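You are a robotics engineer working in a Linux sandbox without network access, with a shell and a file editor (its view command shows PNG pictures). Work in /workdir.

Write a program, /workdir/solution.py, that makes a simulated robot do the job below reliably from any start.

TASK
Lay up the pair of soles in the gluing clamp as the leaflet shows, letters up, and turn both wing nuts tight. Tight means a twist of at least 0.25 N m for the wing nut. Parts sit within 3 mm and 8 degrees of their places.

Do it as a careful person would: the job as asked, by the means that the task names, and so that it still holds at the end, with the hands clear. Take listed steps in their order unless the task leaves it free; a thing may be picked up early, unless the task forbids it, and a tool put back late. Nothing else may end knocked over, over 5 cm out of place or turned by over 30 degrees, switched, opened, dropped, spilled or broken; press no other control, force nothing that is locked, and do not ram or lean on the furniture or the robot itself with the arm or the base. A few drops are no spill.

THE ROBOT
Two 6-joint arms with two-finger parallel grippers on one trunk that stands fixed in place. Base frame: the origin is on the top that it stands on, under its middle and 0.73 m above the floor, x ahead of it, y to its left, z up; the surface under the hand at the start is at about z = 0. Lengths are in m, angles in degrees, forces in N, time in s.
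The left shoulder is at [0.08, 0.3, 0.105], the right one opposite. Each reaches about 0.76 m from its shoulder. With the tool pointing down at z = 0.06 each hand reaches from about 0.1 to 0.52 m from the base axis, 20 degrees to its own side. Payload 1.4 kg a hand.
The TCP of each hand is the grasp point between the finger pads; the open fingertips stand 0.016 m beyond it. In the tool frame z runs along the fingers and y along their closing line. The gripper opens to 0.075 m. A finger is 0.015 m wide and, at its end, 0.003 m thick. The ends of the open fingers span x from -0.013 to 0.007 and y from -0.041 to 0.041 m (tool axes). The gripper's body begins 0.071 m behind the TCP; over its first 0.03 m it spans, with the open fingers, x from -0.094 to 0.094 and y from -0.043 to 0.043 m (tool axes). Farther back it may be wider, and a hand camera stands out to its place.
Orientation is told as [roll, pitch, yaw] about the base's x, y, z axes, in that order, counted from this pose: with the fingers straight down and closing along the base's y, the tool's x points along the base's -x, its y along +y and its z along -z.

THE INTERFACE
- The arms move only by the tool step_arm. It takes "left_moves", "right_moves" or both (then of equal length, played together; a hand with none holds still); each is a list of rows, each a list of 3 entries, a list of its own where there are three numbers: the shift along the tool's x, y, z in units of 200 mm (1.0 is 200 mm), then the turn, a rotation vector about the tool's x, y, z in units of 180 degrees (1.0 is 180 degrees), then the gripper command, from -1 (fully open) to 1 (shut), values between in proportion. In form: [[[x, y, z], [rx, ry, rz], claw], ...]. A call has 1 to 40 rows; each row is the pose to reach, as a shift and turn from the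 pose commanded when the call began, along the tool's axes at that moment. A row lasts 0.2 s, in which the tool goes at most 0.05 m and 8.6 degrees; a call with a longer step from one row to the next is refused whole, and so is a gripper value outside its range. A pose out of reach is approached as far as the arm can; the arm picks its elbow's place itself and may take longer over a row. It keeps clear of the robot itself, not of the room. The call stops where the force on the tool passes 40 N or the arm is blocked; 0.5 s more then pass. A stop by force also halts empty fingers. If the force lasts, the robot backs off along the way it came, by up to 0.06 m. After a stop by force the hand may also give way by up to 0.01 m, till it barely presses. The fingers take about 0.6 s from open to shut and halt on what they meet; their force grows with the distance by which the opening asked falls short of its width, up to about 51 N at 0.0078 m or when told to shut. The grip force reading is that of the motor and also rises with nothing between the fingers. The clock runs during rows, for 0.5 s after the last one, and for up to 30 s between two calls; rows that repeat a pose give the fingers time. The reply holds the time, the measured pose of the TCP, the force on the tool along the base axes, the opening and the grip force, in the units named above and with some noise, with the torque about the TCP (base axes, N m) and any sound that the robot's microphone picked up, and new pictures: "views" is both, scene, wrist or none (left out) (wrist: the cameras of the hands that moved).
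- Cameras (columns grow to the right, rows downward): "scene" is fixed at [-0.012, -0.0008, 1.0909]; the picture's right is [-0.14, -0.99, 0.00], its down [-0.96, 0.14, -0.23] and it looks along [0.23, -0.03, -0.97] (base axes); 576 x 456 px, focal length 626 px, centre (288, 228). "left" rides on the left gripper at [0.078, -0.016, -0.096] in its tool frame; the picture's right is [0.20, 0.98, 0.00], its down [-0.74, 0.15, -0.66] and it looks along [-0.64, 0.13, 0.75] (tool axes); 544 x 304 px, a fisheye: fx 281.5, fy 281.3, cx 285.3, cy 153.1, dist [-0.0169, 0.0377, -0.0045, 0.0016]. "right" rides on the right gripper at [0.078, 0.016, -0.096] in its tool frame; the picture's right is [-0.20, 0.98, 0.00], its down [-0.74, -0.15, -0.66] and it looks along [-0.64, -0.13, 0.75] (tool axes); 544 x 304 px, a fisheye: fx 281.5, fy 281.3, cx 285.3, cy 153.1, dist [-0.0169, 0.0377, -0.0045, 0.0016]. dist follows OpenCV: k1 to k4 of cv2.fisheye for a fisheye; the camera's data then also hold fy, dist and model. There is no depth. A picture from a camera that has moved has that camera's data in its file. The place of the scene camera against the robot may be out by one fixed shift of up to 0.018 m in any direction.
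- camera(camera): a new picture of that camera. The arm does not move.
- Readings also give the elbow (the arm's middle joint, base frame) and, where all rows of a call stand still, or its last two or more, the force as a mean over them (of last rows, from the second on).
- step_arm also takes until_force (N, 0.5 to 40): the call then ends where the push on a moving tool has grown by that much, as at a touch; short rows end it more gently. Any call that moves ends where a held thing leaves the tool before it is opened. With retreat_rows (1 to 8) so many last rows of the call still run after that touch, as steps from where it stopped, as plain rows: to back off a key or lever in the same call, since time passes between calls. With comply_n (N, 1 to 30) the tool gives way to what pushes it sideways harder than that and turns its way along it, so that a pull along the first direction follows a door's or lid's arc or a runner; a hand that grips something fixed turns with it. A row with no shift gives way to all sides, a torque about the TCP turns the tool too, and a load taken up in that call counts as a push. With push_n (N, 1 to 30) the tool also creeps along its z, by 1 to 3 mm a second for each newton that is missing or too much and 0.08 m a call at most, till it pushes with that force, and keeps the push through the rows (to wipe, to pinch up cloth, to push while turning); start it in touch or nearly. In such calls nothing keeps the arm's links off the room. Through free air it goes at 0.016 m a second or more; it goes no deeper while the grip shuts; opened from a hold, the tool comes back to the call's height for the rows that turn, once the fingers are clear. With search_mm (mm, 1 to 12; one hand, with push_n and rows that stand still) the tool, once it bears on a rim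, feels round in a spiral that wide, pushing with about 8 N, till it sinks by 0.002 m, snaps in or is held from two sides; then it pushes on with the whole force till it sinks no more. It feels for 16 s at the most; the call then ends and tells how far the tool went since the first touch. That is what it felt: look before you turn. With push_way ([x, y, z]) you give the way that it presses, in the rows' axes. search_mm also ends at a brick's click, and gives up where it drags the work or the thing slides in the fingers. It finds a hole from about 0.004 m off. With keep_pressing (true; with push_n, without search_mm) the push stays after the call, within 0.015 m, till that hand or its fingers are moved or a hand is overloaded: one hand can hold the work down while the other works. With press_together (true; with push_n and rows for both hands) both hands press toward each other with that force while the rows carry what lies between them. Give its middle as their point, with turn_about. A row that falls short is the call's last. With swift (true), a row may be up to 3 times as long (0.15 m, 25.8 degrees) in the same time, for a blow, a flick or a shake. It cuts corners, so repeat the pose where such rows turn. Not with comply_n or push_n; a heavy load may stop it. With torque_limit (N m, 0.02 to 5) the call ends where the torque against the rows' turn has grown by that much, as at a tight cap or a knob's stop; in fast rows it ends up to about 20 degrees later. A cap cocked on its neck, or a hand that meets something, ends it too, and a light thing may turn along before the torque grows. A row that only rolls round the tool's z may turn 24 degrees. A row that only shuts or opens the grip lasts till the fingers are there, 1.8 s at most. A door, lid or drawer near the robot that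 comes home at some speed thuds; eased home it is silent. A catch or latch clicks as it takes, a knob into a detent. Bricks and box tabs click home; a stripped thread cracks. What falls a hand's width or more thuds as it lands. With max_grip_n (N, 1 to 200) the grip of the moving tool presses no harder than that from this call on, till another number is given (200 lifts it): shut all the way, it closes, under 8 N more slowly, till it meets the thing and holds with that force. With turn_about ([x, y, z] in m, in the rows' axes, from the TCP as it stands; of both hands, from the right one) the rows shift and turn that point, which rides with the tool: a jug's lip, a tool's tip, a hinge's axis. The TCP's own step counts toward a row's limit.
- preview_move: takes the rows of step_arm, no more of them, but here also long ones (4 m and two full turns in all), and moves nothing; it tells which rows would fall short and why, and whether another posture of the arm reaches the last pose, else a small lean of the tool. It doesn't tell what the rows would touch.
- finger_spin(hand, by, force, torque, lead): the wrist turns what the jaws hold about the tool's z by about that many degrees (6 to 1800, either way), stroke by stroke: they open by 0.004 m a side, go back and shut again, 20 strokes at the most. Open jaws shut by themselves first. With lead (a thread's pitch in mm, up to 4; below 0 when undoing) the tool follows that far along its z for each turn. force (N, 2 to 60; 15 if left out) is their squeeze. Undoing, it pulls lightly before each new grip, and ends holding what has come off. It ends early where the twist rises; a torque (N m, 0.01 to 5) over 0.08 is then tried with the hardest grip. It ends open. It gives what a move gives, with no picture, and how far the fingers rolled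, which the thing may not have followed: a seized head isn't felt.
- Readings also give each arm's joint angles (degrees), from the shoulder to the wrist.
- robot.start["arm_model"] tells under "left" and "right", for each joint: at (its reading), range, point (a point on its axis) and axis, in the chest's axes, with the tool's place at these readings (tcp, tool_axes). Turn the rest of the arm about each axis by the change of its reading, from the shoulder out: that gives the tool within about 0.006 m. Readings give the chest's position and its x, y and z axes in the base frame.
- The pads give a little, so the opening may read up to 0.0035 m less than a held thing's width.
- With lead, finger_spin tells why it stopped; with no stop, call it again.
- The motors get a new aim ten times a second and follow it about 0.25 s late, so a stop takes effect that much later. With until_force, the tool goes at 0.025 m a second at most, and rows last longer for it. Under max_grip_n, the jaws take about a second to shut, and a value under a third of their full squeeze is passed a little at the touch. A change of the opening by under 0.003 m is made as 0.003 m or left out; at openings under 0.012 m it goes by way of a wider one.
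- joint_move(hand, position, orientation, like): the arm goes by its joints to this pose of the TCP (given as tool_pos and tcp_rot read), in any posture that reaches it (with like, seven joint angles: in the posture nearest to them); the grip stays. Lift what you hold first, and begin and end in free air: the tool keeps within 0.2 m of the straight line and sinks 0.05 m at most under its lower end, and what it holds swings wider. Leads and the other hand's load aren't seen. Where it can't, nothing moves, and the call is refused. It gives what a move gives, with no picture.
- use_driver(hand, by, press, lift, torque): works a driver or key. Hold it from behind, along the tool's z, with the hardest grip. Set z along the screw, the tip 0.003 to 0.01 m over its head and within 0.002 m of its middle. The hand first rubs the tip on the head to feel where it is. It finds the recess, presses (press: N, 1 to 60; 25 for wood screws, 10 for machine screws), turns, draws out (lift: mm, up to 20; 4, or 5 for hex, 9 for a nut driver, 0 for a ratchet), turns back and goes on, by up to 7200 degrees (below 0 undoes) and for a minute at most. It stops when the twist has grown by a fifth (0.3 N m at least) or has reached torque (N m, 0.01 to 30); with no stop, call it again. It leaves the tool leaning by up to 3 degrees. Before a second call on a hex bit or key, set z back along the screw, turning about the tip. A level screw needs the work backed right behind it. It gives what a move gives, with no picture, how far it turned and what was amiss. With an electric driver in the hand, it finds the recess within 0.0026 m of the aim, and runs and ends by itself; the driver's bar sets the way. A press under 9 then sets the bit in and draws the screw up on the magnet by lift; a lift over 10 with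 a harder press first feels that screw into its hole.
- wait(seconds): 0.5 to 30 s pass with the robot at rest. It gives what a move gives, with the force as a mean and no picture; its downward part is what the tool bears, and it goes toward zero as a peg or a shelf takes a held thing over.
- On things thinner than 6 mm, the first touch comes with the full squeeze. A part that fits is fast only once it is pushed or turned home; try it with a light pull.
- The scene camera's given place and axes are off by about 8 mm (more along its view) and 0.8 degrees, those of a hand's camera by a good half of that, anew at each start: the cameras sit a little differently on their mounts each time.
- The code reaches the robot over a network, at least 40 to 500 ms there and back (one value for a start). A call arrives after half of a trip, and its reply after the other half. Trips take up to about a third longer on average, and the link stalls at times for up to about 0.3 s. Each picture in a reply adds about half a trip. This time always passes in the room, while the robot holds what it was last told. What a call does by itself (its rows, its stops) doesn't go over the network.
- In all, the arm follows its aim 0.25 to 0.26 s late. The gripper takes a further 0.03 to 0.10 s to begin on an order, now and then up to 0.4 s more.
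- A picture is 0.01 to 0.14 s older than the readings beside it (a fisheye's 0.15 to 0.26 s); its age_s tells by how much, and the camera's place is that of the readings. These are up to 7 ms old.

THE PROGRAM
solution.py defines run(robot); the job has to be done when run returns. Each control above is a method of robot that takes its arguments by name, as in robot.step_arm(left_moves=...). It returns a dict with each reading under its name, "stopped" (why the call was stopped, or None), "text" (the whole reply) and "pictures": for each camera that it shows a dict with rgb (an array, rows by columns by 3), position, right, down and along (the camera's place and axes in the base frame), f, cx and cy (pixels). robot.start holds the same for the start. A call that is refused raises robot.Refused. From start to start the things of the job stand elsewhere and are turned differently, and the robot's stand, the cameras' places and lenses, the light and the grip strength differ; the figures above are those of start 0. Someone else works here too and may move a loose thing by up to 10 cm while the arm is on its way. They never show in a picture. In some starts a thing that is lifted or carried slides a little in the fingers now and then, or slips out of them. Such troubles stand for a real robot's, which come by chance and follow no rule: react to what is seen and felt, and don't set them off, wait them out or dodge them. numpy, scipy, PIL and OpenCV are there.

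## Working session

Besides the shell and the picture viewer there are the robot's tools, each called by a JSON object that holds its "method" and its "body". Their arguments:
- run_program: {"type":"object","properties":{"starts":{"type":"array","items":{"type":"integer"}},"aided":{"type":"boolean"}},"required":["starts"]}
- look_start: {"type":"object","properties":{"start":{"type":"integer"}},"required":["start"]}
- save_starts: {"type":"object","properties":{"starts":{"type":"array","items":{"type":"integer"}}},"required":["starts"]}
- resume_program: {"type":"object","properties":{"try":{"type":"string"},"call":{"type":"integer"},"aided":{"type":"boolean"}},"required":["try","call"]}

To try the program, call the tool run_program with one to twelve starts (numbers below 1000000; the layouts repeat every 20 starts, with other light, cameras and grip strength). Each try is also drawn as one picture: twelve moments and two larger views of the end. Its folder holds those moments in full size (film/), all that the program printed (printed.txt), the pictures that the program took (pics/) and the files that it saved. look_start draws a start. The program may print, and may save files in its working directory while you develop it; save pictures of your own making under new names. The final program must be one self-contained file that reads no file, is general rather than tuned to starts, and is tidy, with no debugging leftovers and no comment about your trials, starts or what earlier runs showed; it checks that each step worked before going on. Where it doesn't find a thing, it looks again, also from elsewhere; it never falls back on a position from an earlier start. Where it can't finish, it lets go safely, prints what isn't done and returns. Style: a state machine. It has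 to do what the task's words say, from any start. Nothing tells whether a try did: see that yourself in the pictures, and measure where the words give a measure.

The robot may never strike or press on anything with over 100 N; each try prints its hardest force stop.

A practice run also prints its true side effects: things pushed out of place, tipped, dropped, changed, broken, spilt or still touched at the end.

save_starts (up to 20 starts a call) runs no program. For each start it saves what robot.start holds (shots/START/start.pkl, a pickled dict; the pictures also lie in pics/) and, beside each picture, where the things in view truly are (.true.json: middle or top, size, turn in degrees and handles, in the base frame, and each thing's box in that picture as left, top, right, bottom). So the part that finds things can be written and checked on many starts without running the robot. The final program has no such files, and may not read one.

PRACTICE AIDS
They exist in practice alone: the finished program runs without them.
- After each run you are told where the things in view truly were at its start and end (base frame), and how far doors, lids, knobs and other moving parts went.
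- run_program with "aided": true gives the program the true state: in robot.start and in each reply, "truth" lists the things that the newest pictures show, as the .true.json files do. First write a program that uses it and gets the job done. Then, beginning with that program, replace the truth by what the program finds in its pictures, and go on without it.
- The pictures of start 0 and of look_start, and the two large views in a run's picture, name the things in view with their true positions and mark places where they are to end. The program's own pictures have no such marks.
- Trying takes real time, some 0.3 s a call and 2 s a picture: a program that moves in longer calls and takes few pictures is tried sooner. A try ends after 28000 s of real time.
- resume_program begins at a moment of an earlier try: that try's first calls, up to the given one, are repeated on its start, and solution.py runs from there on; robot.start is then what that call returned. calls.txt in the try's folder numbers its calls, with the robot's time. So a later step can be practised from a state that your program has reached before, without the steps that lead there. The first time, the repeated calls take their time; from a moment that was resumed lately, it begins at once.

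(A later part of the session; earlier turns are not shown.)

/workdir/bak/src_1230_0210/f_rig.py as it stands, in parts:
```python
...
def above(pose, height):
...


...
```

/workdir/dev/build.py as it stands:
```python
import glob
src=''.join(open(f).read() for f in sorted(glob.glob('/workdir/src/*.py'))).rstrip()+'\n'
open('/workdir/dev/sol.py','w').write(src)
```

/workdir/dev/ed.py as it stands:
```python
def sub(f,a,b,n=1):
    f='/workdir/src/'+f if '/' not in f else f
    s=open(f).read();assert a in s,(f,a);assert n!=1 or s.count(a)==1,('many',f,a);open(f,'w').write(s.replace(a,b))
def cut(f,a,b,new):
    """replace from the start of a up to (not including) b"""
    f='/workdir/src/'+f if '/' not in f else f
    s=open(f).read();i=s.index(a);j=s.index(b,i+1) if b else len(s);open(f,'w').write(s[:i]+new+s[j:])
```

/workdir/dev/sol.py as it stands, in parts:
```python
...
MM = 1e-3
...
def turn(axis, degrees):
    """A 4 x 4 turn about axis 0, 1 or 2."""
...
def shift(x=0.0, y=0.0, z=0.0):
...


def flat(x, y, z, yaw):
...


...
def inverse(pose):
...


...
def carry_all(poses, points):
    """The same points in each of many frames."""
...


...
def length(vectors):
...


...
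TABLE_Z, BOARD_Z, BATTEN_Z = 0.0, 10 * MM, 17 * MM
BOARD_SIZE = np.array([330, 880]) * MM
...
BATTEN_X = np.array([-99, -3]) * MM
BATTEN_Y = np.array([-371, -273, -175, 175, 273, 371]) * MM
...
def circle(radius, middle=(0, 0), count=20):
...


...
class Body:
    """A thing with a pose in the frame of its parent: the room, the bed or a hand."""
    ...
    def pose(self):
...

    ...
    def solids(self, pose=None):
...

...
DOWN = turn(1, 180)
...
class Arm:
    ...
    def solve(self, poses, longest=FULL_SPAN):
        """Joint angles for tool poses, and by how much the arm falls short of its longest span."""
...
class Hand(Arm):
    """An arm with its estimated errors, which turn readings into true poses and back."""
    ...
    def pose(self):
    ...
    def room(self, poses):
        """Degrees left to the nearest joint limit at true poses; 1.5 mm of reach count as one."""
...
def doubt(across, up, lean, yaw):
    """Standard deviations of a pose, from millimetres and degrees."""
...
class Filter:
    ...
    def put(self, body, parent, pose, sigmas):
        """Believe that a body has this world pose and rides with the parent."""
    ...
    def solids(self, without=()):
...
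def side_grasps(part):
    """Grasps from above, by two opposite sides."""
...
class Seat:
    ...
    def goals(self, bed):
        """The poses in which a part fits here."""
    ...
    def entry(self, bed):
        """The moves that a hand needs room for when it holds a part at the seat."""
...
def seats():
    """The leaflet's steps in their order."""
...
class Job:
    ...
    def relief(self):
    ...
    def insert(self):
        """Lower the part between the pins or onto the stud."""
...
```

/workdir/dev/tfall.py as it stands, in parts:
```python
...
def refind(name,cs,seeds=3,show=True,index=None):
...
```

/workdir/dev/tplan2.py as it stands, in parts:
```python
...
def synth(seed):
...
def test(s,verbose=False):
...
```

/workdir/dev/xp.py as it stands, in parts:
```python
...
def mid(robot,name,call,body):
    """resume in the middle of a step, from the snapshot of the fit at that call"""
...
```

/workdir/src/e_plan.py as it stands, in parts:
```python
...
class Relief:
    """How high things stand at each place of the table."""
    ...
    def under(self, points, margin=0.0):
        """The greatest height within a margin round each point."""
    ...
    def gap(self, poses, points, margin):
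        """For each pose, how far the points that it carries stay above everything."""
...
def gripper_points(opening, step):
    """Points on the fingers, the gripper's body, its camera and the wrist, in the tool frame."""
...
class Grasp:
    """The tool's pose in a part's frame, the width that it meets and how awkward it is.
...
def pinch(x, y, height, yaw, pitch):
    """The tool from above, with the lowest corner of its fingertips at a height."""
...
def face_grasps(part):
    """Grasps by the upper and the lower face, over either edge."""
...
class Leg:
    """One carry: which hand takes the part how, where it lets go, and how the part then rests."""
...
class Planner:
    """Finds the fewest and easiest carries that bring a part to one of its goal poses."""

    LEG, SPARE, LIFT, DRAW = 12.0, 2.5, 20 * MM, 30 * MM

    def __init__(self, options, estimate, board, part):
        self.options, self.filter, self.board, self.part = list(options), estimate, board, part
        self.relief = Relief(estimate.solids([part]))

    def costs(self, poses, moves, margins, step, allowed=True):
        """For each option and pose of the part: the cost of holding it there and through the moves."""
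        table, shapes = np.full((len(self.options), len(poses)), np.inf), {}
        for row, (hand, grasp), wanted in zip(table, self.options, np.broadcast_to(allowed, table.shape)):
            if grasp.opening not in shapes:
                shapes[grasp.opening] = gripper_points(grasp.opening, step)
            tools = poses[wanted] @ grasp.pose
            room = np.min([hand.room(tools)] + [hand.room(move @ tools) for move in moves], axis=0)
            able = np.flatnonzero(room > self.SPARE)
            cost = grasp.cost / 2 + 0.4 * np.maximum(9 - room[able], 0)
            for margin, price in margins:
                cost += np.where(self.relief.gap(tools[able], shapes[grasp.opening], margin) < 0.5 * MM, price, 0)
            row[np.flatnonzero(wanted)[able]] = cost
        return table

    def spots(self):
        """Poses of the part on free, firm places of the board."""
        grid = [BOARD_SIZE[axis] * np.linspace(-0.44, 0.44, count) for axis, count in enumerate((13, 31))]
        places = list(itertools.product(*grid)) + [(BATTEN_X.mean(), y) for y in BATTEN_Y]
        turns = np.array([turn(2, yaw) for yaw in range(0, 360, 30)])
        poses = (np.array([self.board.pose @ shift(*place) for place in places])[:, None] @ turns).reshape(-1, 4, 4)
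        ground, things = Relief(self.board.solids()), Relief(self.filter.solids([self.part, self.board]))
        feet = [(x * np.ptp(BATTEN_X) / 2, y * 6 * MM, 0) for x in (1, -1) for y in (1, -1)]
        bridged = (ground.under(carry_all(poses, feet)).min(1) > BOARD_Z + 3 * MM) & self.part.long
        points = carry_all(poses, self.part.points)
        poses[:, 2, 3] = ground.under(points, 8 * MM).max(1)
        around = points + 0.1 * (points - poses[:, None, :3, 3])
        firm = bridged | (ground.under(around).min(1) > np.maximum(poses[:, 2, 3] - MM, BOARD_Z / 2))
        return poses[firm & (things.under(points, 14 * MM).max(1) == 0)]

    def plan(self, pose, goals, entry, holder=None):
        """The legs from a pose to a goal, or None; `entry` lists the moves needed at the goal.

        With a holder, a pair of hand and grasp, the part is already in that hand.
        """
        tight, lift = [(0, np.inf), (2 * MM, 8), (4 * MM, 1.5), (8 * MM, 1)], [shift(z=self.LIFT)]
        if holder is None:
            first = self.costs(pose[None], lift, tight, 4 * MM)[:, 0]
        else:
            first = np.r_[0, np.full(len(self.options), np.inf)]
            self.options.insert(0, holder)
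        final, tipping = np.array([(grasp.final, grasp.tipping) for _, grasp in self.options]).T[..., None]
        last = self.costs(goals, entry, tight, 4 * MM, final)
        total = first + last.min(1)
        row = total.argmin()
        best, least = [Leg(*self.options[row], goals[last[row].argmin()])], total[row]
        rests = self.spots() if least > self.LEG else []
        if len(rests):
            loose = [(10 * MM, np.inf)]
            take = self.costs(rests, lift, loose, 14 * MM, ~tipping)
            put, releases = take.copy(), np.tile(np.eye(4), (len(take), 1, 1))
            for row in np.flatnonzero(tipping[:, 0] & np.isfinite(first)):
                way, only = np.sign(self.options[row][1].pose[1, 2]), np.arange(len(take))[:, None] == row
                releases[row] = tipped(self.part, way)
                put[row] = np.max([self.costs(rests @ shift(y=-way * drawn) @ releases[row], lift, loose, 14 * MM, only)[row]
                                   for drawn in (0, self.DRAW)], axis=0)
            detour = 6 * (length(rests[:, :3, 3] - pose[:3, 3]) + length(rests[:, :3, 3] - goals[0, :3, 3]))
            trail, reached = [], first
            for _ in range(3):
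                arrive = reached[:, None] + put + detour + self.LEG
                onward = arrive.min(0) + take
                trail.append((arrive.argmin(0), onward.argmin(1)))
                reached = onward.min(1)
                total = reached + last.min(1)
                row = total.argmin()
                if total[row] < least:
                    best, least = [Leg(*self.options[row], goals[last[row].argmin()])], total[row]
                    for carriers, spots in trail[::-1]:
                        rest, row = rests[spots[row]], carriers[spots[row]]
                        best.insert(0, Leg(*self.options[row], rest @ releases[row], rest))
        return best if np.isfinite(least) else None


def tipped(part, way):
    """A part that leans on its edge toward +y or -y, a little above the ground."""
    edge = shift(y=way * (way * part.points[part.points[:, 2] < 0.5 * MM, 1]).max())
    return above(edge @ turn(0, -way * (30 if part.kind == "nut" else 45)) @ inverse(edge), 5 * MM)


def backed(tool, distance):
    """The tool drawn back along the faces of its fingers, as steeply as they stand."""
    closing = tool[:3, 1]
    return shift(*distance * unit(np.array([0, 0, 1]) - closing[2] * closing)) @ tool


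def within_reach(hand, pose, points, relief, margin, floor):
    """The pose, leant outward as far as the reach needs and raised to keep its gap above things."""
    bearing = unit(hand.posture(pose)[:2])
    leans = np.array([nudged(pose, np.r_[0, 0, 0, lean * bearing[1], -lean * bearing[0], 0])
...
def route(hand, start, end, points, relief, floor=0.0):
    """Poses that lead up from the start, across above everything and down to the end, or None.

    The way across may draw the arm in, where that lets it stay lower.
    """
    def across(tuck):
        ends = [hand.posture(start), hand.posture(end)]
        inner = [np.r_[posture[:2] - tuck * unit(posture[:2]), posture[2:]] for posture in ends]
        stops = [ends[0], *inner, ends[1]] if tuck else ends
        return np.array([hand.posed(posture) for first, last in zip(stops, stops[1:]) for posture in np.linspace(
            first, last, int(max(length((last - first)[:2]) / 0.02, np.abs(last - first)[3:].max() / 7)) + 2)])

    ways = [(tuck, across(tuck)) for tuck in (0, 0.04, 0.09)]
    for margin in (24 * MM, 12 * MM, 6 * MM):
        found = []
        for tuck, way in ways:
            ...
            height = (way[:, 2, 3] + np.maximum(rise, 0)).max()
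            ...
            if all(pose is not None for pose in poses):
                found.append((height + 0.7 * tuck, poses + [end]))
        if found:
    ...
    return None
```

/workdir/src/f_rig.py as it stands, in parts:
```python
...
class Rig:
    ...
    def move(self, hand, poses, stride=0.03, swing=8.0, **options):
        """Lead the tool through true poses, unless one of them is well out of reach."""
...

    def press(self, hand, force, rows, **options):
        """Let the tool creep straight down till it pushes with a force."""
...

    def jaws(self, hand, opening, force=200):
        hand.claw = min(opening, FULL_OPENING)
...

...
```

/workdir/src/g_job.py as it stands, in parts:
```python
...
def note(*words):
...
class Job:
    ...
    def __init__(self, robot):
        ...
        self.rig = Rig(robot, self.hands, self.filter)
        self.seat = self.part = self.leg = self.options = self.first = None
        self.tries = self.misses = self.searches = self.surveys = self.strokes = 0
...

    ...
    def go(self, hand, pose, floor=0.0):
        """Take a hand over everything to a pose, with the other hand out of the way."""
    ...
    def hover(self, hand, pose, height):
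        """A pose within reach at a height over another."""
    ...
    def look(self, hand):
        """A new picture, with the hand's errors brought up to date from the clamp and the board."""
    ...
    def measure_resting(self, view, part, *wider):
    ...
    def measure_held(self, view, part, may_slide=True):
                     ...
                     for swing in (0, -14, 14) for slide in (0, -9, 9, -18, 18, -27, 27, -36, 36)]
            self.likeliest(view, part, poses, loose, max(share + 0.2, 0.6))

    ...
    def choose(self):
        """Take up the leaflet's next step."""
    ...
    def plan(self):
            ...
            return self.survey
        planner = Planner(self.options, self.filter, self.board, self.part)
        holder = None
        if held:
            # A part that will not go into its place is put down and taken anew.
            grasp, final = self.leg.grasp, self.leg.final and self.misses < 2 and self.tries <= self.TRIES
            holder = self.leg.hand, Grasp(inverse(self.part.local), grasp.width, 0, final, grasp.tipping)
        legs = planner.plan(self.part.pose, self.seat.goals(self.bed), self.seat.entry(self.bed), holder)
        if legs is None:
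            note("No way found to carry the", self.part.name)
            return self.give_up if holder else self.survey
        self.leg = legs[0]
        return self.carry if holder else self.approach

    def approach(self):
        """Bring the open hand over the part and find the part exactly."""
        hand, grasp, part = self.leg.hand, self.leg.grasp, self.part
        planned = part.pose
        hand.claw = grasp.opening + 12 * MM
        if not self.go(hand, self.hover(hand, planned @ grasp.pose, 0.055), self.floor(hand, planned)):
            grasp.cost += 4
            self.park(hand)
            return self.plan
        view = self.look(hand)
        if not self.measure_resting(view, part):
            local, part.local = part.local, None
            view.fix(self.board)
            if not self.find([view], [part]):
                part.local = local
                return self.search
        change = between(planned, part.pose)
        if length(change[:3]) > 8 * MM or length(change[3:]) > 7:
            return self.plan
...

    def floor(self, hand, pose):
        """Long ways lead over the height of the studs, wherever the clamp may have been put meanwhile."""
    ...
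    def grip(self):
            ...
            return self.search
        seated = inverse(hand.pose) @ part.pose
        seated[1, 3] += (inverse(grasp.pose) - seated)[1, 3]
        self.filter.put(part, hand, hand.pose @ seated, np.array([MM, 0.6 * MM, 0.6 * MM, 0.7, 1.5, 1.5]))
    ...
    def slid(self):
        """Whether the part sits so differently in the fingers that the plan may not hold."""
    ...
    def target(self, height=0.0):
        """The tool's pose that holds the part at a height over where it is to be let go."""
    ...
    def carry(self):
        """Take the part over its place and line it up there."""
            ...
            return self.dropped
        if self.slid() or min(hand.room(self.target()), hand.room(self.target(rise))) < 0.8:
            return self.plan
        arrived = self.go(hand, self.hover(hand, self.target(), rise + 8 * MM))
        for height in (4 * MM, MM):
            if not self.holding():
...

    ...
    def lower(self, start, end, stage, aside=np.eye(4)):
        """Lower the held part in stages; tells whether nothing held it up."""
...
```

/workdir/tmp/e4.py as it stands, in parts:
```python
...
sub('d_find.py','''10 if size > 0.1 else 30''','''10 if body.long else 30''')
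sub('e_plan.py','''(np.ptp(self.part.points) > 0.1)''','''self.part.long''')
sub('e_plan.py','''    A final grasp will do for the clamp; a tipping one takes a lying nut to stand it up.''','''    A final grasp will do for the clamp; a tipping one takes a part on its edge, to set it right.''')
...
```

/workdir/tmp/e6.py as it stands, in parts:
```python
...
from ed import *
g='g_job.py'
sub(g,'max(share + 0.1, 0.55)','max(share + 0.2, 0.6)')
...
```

```bash
cd /workdir/dev; cat > e1.py <<'E'
from ed import *
cut('e_plan.py','    def spots(self):','    def plan(self, pose','''    def spots(self):
        """Poses of the part on free, firm places of the board, and the cost of their being near to things."""
        grid = [BOARD_SIZE[axis] * np.linspace(-0.44, 0.44, count) for axis, count in enumerate((13, 31))]
        places = [*itertools.product(*grid), *itertools.product(BATTEN_X.mean() + np.array([-15, 0, 15]) * MM, BATTEN_Y)]
        turns = np.array([turn(2, yaw) for yaw in range(0, 360, 30)])
        poses = (np.array([self.board.pose @ shift(*place) for place in places])[:, None] @ turns).reshape(-1, 4, 4)
        ground, things = Relief(self.board.solids()), Relief(self.filter.solids([self.part, self.board]))
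        runners = [[(end * x * MM, y * MM, 0) for x in range(30, 70, 4)] for end in (1, -1) for y in (12, -12)]
        bridged = np.min([ground.under(carry_all(poses, runner)).max(1) for runner in runners], axis=0) > BOARD_Z + 3 * MM
        points = carry_all(poses, self.part.points)
        poses[:, 2, 3] = ground.under(points, 8 * MM).max(1)
        around = points + 0.1 * (points - poses[:, None, :3, 3])
        firm = (bridged & self.part.long) | (ground.under(around).min(1) > np.maximum(poses[:, 2, 3] - MM, BOARD_Z / 2))
        free = firm & (things.under(points, 6 * MM).max(1) == 0)
        return poses[free], 5.0 * (things.under(points[free], 14 * MM).max(1) > 0)

''')
sub('e_plan.py','''        rests = self.spots() if least > self.LEG else []
        if len(rests):
            loose = [(10 * MM, np.inf)]''','''        rests, crowding = self.spots() if least > self.LEG else ([], [])
        if len(rests):
            loose = [(6 * MM, np.inf), (10 * MM, 3)]''')
sub('e_plan.py','arrive = reached[:, None] + put + detour + self.LEG','arrive = reached[:, None] + put + detour + crowding + self.LEG')
sub('e_plan.py','''            for margin, price in margins:
                cost += np.where(self.relief.gap(tools[able], shapes[grasp.opening], margin) < 0.5 * MM, price, 0)
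''','''            points = carry_all(tools[able], shapes[grasp.opening])
            for margin, price in margins:
                cost += np.where((points[..., 2] - self.relief.under(points, margin)).min(1) < 0.5 * MM, price, 0)
''')
E
python3 e1.py; python3 build.py;export OMP_NUM_THREADS=1 OPENBLAS_NUM_THREADS=1; (python3 tplan2.py 0 30 > ../tmp/p0.txt 2>&1 &  python3 tplan2.py 30 60 > ../tmp/p1.txt 2>&1; wait); cat ../tmp/p0.txt ../tmp/p1.txt | grep -E "NONE|~|!|(out|mid|foo|pad):[A-Z0-9]*[23]0 "; tail -3 ../tmp/p0.txt
```

```text
1 bed [260. -79.] 91 out:R out:R mid:R mid:LR foo:R20 foo:R pad:L10 pad:R10 bar:L30 bar:R was:R was:R nut:L10R nut:R 5s
3 bed [ 227. -114.] 93 out:R out:R mid:R mid:LR foo:R10~3 foo:R pad:L10 pad:RR bar:L20 bar:R was:R was:R10 nut:LtR nut:RtR 7s
6 bed [ 305. -134.] 0 out:R out:R mid:R mid:LR foo:L~4 foo:R pad:L pad:R bar:R20 bar:R was:R was:R nut:R10R nut:RtR 5s
11 bed [ 296. -133.] -174 out:R10 out:RR mid:RR10 mid:L10~3 foo:R10 foo:RR10 pad:LR pad:R10 bar:R bar:L30 was:R was:R nut:R nut:LtR 7s
13 bed [217. -52.] -84 out:L out:R10! mid:R10L mid:L10L foo:L foo:R10L pad:L pad:RR bar:R bar:L was:R was:L nut:R nut:L 6s
15 bed [298. -76.] 0 out:L out:R mid:R mid:L20 foo:L foo:R pad:L pad:R10R bar:L20 bar:R was:R was:R nut:RtR nut:RtR 6s
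16 bed [ 297. -109.] 1 out:L out:R mid:R mid:LR foo:L foo:R pad:L~4 pad:R bar:L30 bar:R was:R was:R nut:RtR nut:LtR 5s
17 bed [ 243. -123.] -177 out:R10 out:RR mid:RR10 mid:L~4 foo:R10 foo:RR10 pad:LR pad:R10 bar:R bar:R20 was:R was:R nut:R nut:LtR 6s
18 bed [ 285. -111.] -1 out:L out:R mid:R mid:LR foo:L foo:R pad:L~4 pad:R10R bar:R20 bar:R was:R was:R nut:R10R nut:R 6s
23 bed [240. -62.] 5 out:L out:R mid:R mid:L~3 foo:L foo:R pad:L pad:RR bar:L20 bar:R was:R was:R nut:LtR nut:RtR 6s
29 bed [ 210. -123.] -7 out:L out:R mid:R mid:L20 foo:L foo:R pad:L pad:R bar:R bar:R20 was:R was:R nut:RtR nut:RtR 7s
31 bed [ 295. -111.] 0 out:L out:R mid:R mid:LR foo:L foo:R pad:L~4 pad:R bar:R20 bar:R was:R was:R nut:RtR nut:LtR 6s
39 bed [ 211. -100.] -6 out:L out:R mid:R mid:L10~5 foo:L foo:R pad:L pad:R bar:R20 bar:R was:R was:R nut:RtR nut:LtR 6s
42 bed [284. -96.] 175 out:R out:RR mid:RR mid:LR foo:L10~4 foo:R10~4 pad:LR pad:RR bar:R20 bar:R was:R was:R10 nut:RtR nut:R10R 8s
43 bed [298. -70.] 0 out:L out:R mid:R mid:L20 foo:L foo:R pad:L pad:R10R bar:L20 bar:R was:R was:R nut:RtR nut:LtR 6s
47 bed [294. -28.] -1 out:L out:R mid:R mid:L foo:L foo:R pad:L pad:R bar:L10 bar:R was:L was:L nut:RtR~5 nut:L 4s
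50 bed [ 259. -136.] -92 out:R10 out:RR mid:R10~5 mid:L10 foo:R10 foo:RR10 pad:LR pad:R bar:R bar:R20 was:R was:R nut:RtR nut:LtR 7s
55 bed [ 188. -106.] -5 out:L out:R mid:R mid:L10~5 foo:L foo:R pad:L pad:R bar:L20 bar:R was:R was:R nut:RtR nut:LtR 7s
56 bed [295.  -4.] 0 out:L out:R mid:R mid:L foo:L foo:R pad:L pad:R bar:L10 bar:R was:R was:L nut:NONE nut:LtL 5s
27 bed [243. -56.] 5 out:L out:R mid:R mid:L10 foo:L foo:R pad:L pad:R bar:L20 bar:R was:R was:R nut:LtR nut:RtR 5s
28 bed [187. -45.] 90 out:R out:R mid:R mid:LR foo:LR foo:R pad:LR pad:R bar:L10 bar:R was:R was:R nut:L nut:R 7s
29 bed [ 210. -123.] -7 out:L out:R mid:R mid:L20 foo:L foo:R pad:L pad:R bar:R bar:R20 was:R was:R nut:RtR nut:RtR 7s
```

```bash
cd /workdir/dev; export OMP_NUM_THREADS=1 OPENBLAS_NUM_THREADS=1; cat > t56.py <<'E'
from tplan2 import *
import sys
for s in (56,47,37,40):
    H=[Hand(1,start),Hand(-1,start)];B,g=synth(s)
    for h in H: h.errors[:6]=g.normal(0,1.5,6)
    bed=[b for b,p in B if b.kind=='bed'][0];bed.local=[p for b,p in B if b.kind=='bed'][0]
    seat=seats()[-2];nut=Body('nut','nut');G=[g for g in side_grasps(nut) if g.final]
    for h in H:
        T=np.array([go@g.pose for go in seat.goals(bed) for g in G])
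        R=np.array([h.room(m@T) for m in [np.eye(4)]+seat.entry(bed)]);i=R.min(0).argmax()
        print(s,h.name,np.round(h.errors[:6],1),R[:,i].round(1),[h.solve(m@T[i])[0].round() for m in seat.entry(bed)])
E
python3 t56.py; python3 tplan2.py 13 | head -4
```

```text
56 left [ 0.2  0.8 -1.   0.  -1.6 -2. ] [8.4 6.2 1.4 1.7 8.9] [array([42., 33., 65., 82., 90., 82.]), array([45., 44., 50., 87., 90., 25.]), array([ 51.,  43.,  50.,  86.,  90., -29.]), array([ 54.,  32.,  69.,  79.,  90., -86.])]
56 right [ 1.8 -3.6 -2.3 -0.6 -1.5  1.5] [9.1 7.  2.5 1.9 8.4] [array([ 53.,  31.,  69.,  80.,  90., -87.]), array([ 50.,  41.,  54.,  85.,  90., -30.]), array([44., 42., 52., 85., 90., 24.]), array([41., 32., 69., 79., 90., 80.])]
47 left [-0.3 -1.3  0.   0.9  0.4  1.3] [ 6.3  4.  -4.  -3.7  6.6] [array([44., 38., 57., 85., 90., 83.]), array([47., 52., 36., 93., 90., 26.]), array([ 53.,  51.,  36.,  93.,  90., -28.]), array([ 56.,  37.,  60.,  82.,  90., -85.])]
47 right [ 2.7 -0.9  2.4 -1.6 -0.1  1.5] [10.6  8.5  5.4  4.9  9.8] [array([ 51.,  25.,  77.,  78.,  90., -88.]), array([ 48.,  35.,  64.,  81.,  90., -31.]), array([42., 36., 62., 82., 90., 23.]), array([38., 27., 76., 77., 90., 79.])]
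37 left [ 2.2 -2.2  1.5  1.7  0.  -2. ] [ 8.3  6.  -0.7 -0.8  8.2] [array([44., 36., 60., 84., 90., 85.]), array([47., 49., 41., 90., 90., 28.]), array([ 53.,  49.,  41.,  91.,  90., -27.]), array([ 56.,  36.,  62.,  81.,  90., -84.])]
37 right [-1.  -0.5  1.   1.3 -1.5 -0.2] [12.7 10.6  7.8  8.4 13.6] [array([ 52.,  27.,  74.,  79.,  90., -79.]), array([ 48.,  36.,  62.,  82.,  90., -23.]), array([42., 35., 64., 81., 90., 32.]), array([39., 25., 79., 76., 90., 88.])]
40 left [-1.4 -1.   0.3  0.2  0.6 -0.9] [ 7.8  5.6 -0.2 -0.4  7.7] [array([44., 34., 63., 83., 90., 85.]), array([47., 46., 46., 88., 90., 28.]), array([ 53.,  46.,  45.,  89.,  90., -27.]), array([ 56.,  34.,  65.,  81.,  90., -83.])]
40 right [-1.4 -2.   0.5 -0.3  0.6  0.1] [11.9  9.8  6.7  6.2 11.2] [array([ 53.,  25.,  77.,  78.,  90., -88.]), array([ 50.,  35.,  64.,  81.,  90., -31.]), array([44., 36., 63., 81., 90., 23.]), array([40., 27., 76., 77., 90., 79.])]
left outsole left (195.5 119.0 35.0 | yaw 1.8 tilt 0.0) -> (269.1 -23.1 36.0 | yaw -79.4 tilt 0.0) grasp (-24.0 3.1 18.0 | yaw 4.8 tilt 0.0)
right outsole right (187.1 -432.4 35.8 | yaw 178.2 tilt 10.0) -> (159.7 -25.4 36.8 | yaw 91.0 tilt 10.0) grasp (-32.8 -2.4 18.8 | yaw 175.2 tilt 10.0)
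left midsole right (204.2 -232.1 35.8 | yaw 6.0 tilt 10.0) -> (190.1 119.5 35.8 | yaw 4.0 tilt 10.0) grasp (-15.2 3.8 18.8 | yaw 4.0 tilt 10.0)
left midsole left (181.3 118.8 35.0 | yaw 4.8 tilt 0.0) -> (269.1 -23.1 44.0 | yaw -79.4 tilt 0.0) grasp (-24.0 3.1 18.0 | yaw 4.8 tilt 0.0)
```

```bash
cd /workdir/dev; export OMP_NUM_THREADS=1 OPENBLAS_NUM_THREADS=1; cat > e2.py <<'E'
from ed import *
sub('e_plan.py','''            able = np.flatnonzero(room > self.SPARE)
            cost = grasp.cost / 2 + 0.4 * np.maximum(9 - room[able], 0)
''','''            able = np.flatnonzero(room > 1)
            cost = grasp.cost / 2 + np.interp(room[able], (1, 3.5, 9), (18, 2.2, 0))
''')
sub('e_plan.py','LEG, SPARE, LIFT, DRAW = 12.0, 2.5, 20 * MM, 30 * MM','LEG, LIFT, DRAW = 12.0, 20 * MM, 30 * MM')
E
python3 e2.py; python3 build.py; cat > t13.py <<'E'
import tplan2,sol
from tplan2 import *
wr=sol.within_reach
def w(hand,pose,points,relief,margin,floor):
    o=wr(hand,pose,points,relief,margin,floor)
    if o is None: print('fail',margin,fmt(pose@DOWN),hand.solve(pose)[0].round(),hand.room(pose).round(1))
    return o
sol.within_reach=w
test(13,True)
E
python3 t13.py | head -30
```

```text
left outsole left (195.5 119.0 35.0 | yaw 1.8 tilt 0.0) -> (269.1 -23.1 36.0 | yaw -79.4 tilt 0.0) grasp (-24.0 3.1 18.0 | yaw 4.8 tilt 0.0)
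fail 0.024 (168.6 -305.8 190.9 | yaw -132.0 tilt 7.3) [-39. -39. 116. 101.  83.  93.] -12.8
fail 0.024 (152.9 -275.1 190.9 | yaw -113.1 tilt 6.7) [-26. -41. 116. 103.  83.  88.] -14.7
fail 0.024 (131.9 -250.1 190.9 | yaw -91.4 tilt 6.1) [ -9. -41. 116. 105.  84.  82.] -16.0
fail 0.024 (110.3 -234.0 190.9 | yaw -69.0 tilt 5.6) [  8. -41. 116. 105.  84.  77.] -16.3
fail 0.024 (93.7 -225.1 190.9 | yaw -48.5 tilt 5.1) [ 23. -39. 115. 104.  85.  71.] -15.8
fail 0.024 (83.9 -219.1 190.9 | yaw -31.3 tilt 4.7) [ 34. -37. 115. 103.  85.  66.] -14.8
fail 0.024 (79.7 -213.0 190.9 | yaw -17.0 tilt 4.4) [ 43. -34. 114. 102.  86.  60.] -13.4
fail 0.024 (166.1 -327.9 191.2 | yaw -153.6 tilt 8.4) [-51. -41. 117. 102.  82. 102.] -13.2
fail 0.024 (154.6 -291.6 191.2 | yaw -133.8 tilt 7.7) [-38. -44. 117. 104.  83.  96.] -15.8
fail 0.024 (133.4 -258.4 191.2 | yaw -108.8 tilt 7.0) [-19. -45. 117. 106.  83.  90.] -17.6
fail 0.024 (105.8 -236.3 191.2 | yaw -80.9 tilt 6.3) [  3. -44. 117. 107.  84.  84.] -18.4
fail 0.024 (82.8 -227.0 191.2 | yaw -55.3 tilt 5.7) [ 22. -43. 116. 107.  84.  77.] -18.0
fail 0.024 (69.8 -223.1 191.2 | yaw -34.9 tilt 5.1) [ 36. -41. 116. 105.  85.  71.] -16.8
fail 0.024 (64.7 -219.2 191.2 | yaw -18.9 tilt 4.6) [ 46. -38. 115. 104.  85.  65.] -15.3
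fail 0.024 (64.3 -213.6 191.2 | yaw -5.9 tilt 4.3) [ 53. -34. 114. 102.  86.  59.] -13.8
fail 0.024 (159.1 -366.1 191.0 | yaw 178.2 tilt 10.0) [-67. -42. 117. 101.  81. 115.] -12.0
fail 0.024 (152.1 -349.5 191.0 | yaw 178.2 tilt 10.0) [-67. -46. 118. 104.  81. 115.] -14.9
fail 0.024 (152.1 -349.5 191.0 | yaw 178.2 tilt 10.0) [-67. -46. 118. 104.  81. 115.] -14.9
fail 0.024 (149.6 -310.9 191.0 | yaw -161.5 tilt 9.1) [-54. -48. 118. 106.  82. 108.] -17.8
fail 0.024 (132.4 -266.5 191.0 | yaw -131.0 tilt 8.3) [-30. -49. 118. 109.  82. 101.] -20.1
fail 0.024 (94.4 -234.0 191.0 | yaw -91.4 tilt 7.5) [  3. -49. 117. 110.  83.  94.] -21.1
fail 0.024 (62.1 -227.1 191.0 | yaw -57.9 tilt 6.7) [ 29. -47. 117. 109.  83.  87.] -20.5
fail 0.024 (47.7 -227.4 191.0 | yaw -35.6 tilt 6.0) [ 45. -45. 117. 108.  84.  80.] -19.2
fail 0.024 (43.2 -226.4 191.0 | yaw -19.9 tilt 5.3) [ 53. -42. 116. 106.  85.  73.] -17.6
fail 0.024 (43.4 -223.4 191.0 | yaw -7.6 tilt 4.8) [ 59. -39. 115. 105.  85.  66.] -16.0
fail 0.024 (46.3 -218.8 191.0 | yaw 3.0 tilt 4.3) [ 63. -36. 114. 103.  86.  60.] -14.5
fail 0.024 (50.8 -213.0 191.0 | yaw 12.5 tilt 4.1) [ 65. -32. 113. 102.  87.  53.] -13.1
fail 0.012 (168.6 -305.8 190.1 | yaw -132.0 tilt 7.3) [-39. -39. 116. 101.  83.  93.] -12.6
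fail 0.012 (152.9 -275.1 190.1 | yaw -113.1 tilt 6.7) [-26. -41. 116. 103.  83.  88.] -14.6Traceback (most recent call last):
  File "/workdir/dev/t13.py", line 9, in <module>
    test(13,True)
    ~~~~^^^^^^^^^
  File "/workdir/dev/tplan2.py", line 40, in test
    print(s,'bed',np.round(bed.pose[:2,3]*1e3),round(heading(bed.pose)),' '.join(out),'%.0fs'%(time.time()-t0),flush=True)
    ~~~~~^^^^^^^^^^^^^^^^^^^^^^^^^^^^^^^^^^^^^^^^^^^^^^^^^^^^^^^^^^^^^^^^^^^^^^^^^^^^^^^^^^^^^^^^^^^^^^^^^^^^^^^^^^^^^^^^^
BrokenPipeError: [Errno 32] Broken pipe
Exception ignored on flushing sys.stdout:
BrokenPipeError: [Errno 32] Broken pipe
```

```bash
cd /workdir/dev; export OMP_NUM_THREADS=1 OPENBLAS_NUM_THREADS=1; cat > e3.py <<'E'
from ed import *
sub('e_plan.py','for tuck in (0, 0.04, 0.09)]','for tuck in (0, 0.04, 0.09, -0.08)]')
sub('e_plan.py','height + 0.7 * tuck','height + 0.7 * abs(tuck)')
sub('e_plan.py','The way across may draw the arm in, where that lets it stay lower.','The way across may draw the arm in or stretch it out, where that lets it stay lower.')
sub('e_plan.py','''    LEG, LIFT, DRAW = 12.0, 20 * MM, 30 * MM
''','''    LEG, LIFT, DRAW = 12.0, 20 * MM, 30 * MM
    # What it costs if the gripper comes within these margins of a thing, where it has to and where it may choose.
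    TIGHT = [(0, np.inf), (2 * MM, 8), (4 * MM, 1.5), (8 * MM, 1)]
    LOOSE = [(6 * MM, np.inf), (10 * MM, 3)]
''')
sub('e_plan.py','''        tight, lift = [(0, np.inf), (2 * MM, 8), (4 * MM, 1.5), (8 * MM, 1)], [shift(z=self.LIFT)]
''','''        lift = [shift(z=self.LIFT)]
''')
sub('e_plan.py','''            loose = [(6 * MM, np.inf), (10 * MM, 3)]
''','')
sub('e_plan.py',', tight, ',', self.TIGHT, ',0)
sub('e_plan.py',', loose, ',', self.LOOSE, ',0)
sub('e_plan.py','''        return best if np.isfinite(least) else None
''','''        return best if np.isfinite(least) else None

    def drag(self, pose):
        """A leg on which the shut fingers draw a hemmed-in part by its top to where it can be taken, or None."""
        shut, points = gripper_points(0, 4 * MM), self.part.points
        middle = carry(pose, points.mean(0))
        tools = np.array([pinch(*middle[:2], 0, yaw, pitch) for pitch in (0, -15, 15) for yaw in range(0, 360, 30)])
        tools[:, 2, 3] -= Relief(self.part.solids()).gap(tools, shut, 0)
        ways = np.array([shift(*step) for far in (20, 30, 45) for step in circle(far * MM, count=12)])
        costs = self.costs(ways @ pose, [], self.TIGHT, 4 * MM).min(0) + 100 * length(ways[:, :3, 3])
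        for way in ways[np.argsort(costs)[:np.isfinite(costs).sum()]]:
            stages = np.array([shift(*share * way[:3, 3]) for share in np.linspace(0, 1, 5)])
            if self.relief.gap(stages[1:] @ pose, 0.9 * points + 0.1 * points.mean(0), 0).min() > -3 * MM:
                for tool, hand in itertools.product(tools, self.filter.hands):
                    if hand.room(stages @ tool).min() > 4 and self.relief.gap(stages @ tool, shut, 4 * MM).min() > 2 * MM:
                        return Leg(hand, Grasp(inverse(pose) @ tool, 0, 0, final=False), way @ pose, way @ pose)
        return None
''')
cut('g_job.py','''        planner = Planner(self.options, self.filter, self.board, self.part)
''','    def approach(self):','''        planner = Planner(self.options, self.filter, self.board, self.part)
        holder = None
        if held:
            # A part that will not go into its place is put down and taken anew.
            grasp, final = self.leg.grasp, self.leg.final and self.misses < 2 and self.tries <= self.TRIES
            holder = self.leg.hand, Grasp(above(inverse(self.part.local), 2 * MM), grasp.width, 0, final, grasp.tipping)
        legs = planner.plan(self.part.pose, self.seat.goals(self.bed), self.seat.entry(self.bed), holder)
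        if legs is not None:
            self.leg = legs[0]
            return self.carry if held else self.approach
        note("No way found to carry the", self.part.name)
        if held:
            self.leg = Leg(*holder, self.origin, self.origin)
            return self.carry
        leg = planner.drag(self.part.pose)
        self.leg = leg or self.leg
        return self.drag if leg else self.survey

    def drag(self):
        """Draw a hemmed-in part into the open, with the shut fingers pressed lightly on its top."""
        hand, part, rig = self.leg.hand, self.part, self.rig
        way, hand.claw = self.leg.target @ inverse(part.pose), 0
        over = self.hover(hand, part.pose @ self.leg.grasp.pose, 0.04)
        if self.go(hand, over, self.floor(hand, part.pose)) and self.measure_resting(self.look(hand), part):
            rig.move(hand, [above(part.pose @ self.leg.grasp.pose, 3 * MM)], stride=6 * MM)
            rig.move(hand, [hand.pose] * 6, push_n=5)
            rig.move(hand, [way @ hand.pose], stride=3 * MM, push_n=5)
            rig.move(hand, [above(hand.pose, Planner.LIFT)], stride=6 * MM)
        return self.search

''')
sub('g_job.py','self.seat = self.part = self.leg = self.options = self.first = None','self.seat = self.part = self.origin = self.leg = self.options = self.first = None')
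sub('g_job.py','''        seated = inverse(hand.pose) @ part.pose
''','''        self.origin, seated = part.pose, inverse(hand.pose) @ part.pose
''')
sub('g_job.py','''        if self.slid() or min(hand.room(self.target()), hand.room(self.target(rise))) < 0.8:
            return self.plan
''','''        if self.slid() or min(hand.room(self.target()), hand.room(self.target(rise))) < 0.8:
            self.leg.grasp.cost += 4
            return self.plan
''')
cut('f_rig.py','    def press(self','    def jaws(self','')
E
python3 e3.py; python3 build.py; python3 tplan2.py 13 14;  python3 tplan2.py 56 57; grep -n "press" xp.py ../src/*.py | head
cat > tdrag.py <<'E'
from tfall import *
for name,cs in (('030_start202',(393,395,397,399)),('030_start205',(177,179,181,183)),('030_start210',(255,257)),('030_start209',(532,534,536,538)),('030_start203',(692,694,696,698))):
    r,views,part=refind(name,cs,1,False);j=r.job;j.choose();j.part=part
    if part.local is None: continue
    t=time.time();P=Planner(itertools.product(j.hands,side_grasps(part)+face_grasps(part)),j.filter,j.board,part)
    legs=P.plan(part.pose,j.seat.goals(j.bed),j.seat.entry(j.bed));l=P.drag(part.pose)
    print(name,'bed',fmt(j.bed.pose),legs and len(legs),l and (l.hand.name,fmt(part.pose@l.grasp.pose@DOWN),fmt(l.target)),time.time()-t)
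E
python3 tdrag.py
```

```text
13 bed [217. -52.] -84 out:L out:R10 mid:R10L mid:L10L foo:L foo:R10L pad:L pad:RR bar:R bar:L was:R was:L nut:R nut:L 6s
56 bed [295.  -4.] 0 out:L out:R mid:R mid:L foo:L foo:R pad:L pad:R bar:L10 bar:R was:R was:L nut:R~2 nut:LtL 6s
../src/g_job.py:350:        """Draw a hemmed-in part into the open, with the shut fingers pressed lightly on its top."""
../src/g_job.py:624:        """Give the nut half a turn, unless it comes to bear; the first strokes press it into the thread."""
right pad (334.3 -224.4 17.2 | yaw -0.6 tilt 10.7) 7s
030_start202 bed (297.8 -115.7 10.4 | yaw 0.6 tilt 0.1) None ('right', '(336.7 -226.0 50.6 | yaw -0.0 tilt 0.0)', '(316.4 -234.8 17.2 | yaw -0.6 tilt 10.7)') 1.1225199699401855
left footbed (293.9 -14.4 19.8 | yaw 6.3 tilt 16.3) 3s
030_start205 bed (287.2 -121.7 10.6 | yaw -1.0 tilt 0.2) None ('left', '(295.4 -13.3 44.3 | yaw -0.0 tilt 0.0)', '(283.5 3.5 19.8 | yaw 6.3 tilt 16.3)') 0.87969970703125
right pad (317.7 -226.7 17.4 | yaw -7.4 tilt 10.0) 6s
030_start210 bed (298.0 -116.2 10.6 | yaw -0.1 tilt 0.1) None ('right', '(320.1 -228.4 50.8 | yaw -0.0 tilt 0.0)', '(299.8 -237.0 17.4 | yaw -7.4 tilt 10.0)') 1.3149409294128418
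washer None 6s
nut (371.6 -127.1 20.7 | yaw 124.0 tilt 115.5) 3s
030_start203 bed (244.1 -65.3 10.1 | yaw -0.5 tilt 0.2) None ('right', '(377.0 -123.5 43.0 | yaw 0.0 tilt 0.0)', '(353.7 -116.8 20.7 | yaw 124.0 tilt 115.5)') 0.8009119033813477
```

```bash
cd /workdir/dev; python3 - <<'E'
from ed import *
sub('e_plan.py','costs = self.costs(ways @ pose, [], self.TIGHT, 4 * MM)','costs = self.costs(ways @ pose, [], self.LOOSE, 4 * MM)')
E
python3 build.py; cat >> xp.py <<'E'

def after_drop(pose,index=None,hand=1,searches=0,steps=1):
    """body for mid(): look for the fallen part round a place and go on for some steps"""
    def body(job,r):
        part=[p for p in job.parts if p.local is None][0] if index is None else job.parts[index]
        job.filter.put(part,job.board,pose,doubt(5,5,5,5));job.choose();job.part=part;job.leg=Leg(job.hands[hand],None,None);job.searches=searches
        real=job.choose;n=[0]
        def choose():
            n[0]+=1
            return job.finish if n[0]>=steps else real()
        job.choose=choose;job.run(job.search)
    return body
E
cat > ../solution.py <<'E'
import os; os.environ['OMP_NUM_THREADS']=os.environ['OPENBLAS_NUM_THREADS']='1'
import sys; sys.path.insert(0,'/workdir/dev')
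from xp import *
def run(robot): mid(robot,'030_start205',177,after_drop(flat(.29,-.01,.02,0),hand=0))
E
```

```text
(no output)
```

{"method": "resume_program", "body": {"try": "030_start205", "call": 177}}

```text
start 205: the program ran to its end; ended at 790 s after 188 calls; force stops 2, the hardest at 42 N; side effects: none; picture: runs/031_start205/film.png
truly, at the start (base frame, m): steel clamp bed middle [0.293, -0.116, 0.049], turned -90.0 degrees; black left outsole middle [0.291, 0.058, 0.021], turned -3.0 degrees; white left midsole middle [0.291, -0.292, 0.022], turned 2.0 degrees; pink left footbed middle [0.291, 0.156, 0.021], turned -2.0 degrees; left wooden pressure pad middle [0.475, 0.233, 0.019], turned 27.0 degrees; black right outsole middle [0.291, -0.485, 0.021], turned 3.0 degrees; white right midsole middle [0.291, 0.257, 0.022], turned -2.0 degrees; pink right footbed middle [0.291, -0.387, 0.021], turned 2.0 degrees; right wooden pressure pad middle [0.487, -0.453, 0.019], turned -167.0 degrees; red clamp bar middle [0.48, -0.011, 0.015], turned -90.0 degrees; white nylon washer middle [0.415, -0.327, 0.014], turned -47.0 degrees; red clamp bar middle [0.48, -0.221, 0.015], turned -90.0 degrees; white nylon washer middle [0.419, 0.099, 0.014], turned -97.0 degrees; wing nut middle [0.431, 0.004, 0.022], turned -90.0 degrees; wing nut middle [0.412, -0.276, 0.019], turned 147.0 degrees; teal work board middle [0.343, -0.116, 0.009], turned -90.0 degrees
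truly, at the end (base frame, m): steel clamp bed middle [0.293, -0.116, 0.049], turned -90.0 degrees; black left outsole middle [0.293, -0.066, 0.022], turned 0.0 degrees; white left midsole middle [0.295, -0.067, 0.031], turned 2.0 degrees; pink left footbed middle [0.294, -0.065, 0.04], turned 0.0 degrees; left wooden pressure pad middle [0.475, 0.233, 0.019], turned 27.0 degrees; black right outsole middle [0.292, -0.168, 0.022], turned 0.0 degrees; white right midsole middle [0.293, -0.167, 0.031], turned 0.0 degrees; pink right footbed middle [0.291, -0.387, 0.021], turned 2.0 degrees; right wooden pressure pad middle [0.487, -0.453, 0.019], turned -167.0 degrees; red clamp bar middle [0.48, -0.011, 0.015], turned -90.0 degrees; white nylon washer middle [0.415, -0.327, 0.014], turned -47.0 degrees; red clamp bar middle [0.48, -0.221, 0.015], turned -90.0 degrees; white nylon washer middle [0.419, 0.099, 0.014], turned -97.0 degrees; wing nut middle [0.431, 0.004, 0.022], turned -90.0 degrees; wing nut middle [0.41, -0.275, 0.018], turned 147.0 degrees; teal work board middle [0.343, -0.116, 0.009], turned -90.0 degrees
[186] No way found to carry the left footbed
[201] No way found to carry the left footbed
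[247] The fingers did not close well on the left footbed
[258] No way found to carry the left footbed
[282] The fingers did not close well on the left footbed
[326] The fingers did not close well on the left footbed
[365] Not done: right footbed, left pad, right pad, toe bar, heel bar, toe washer, heel washer, toe nut, heel nut
```

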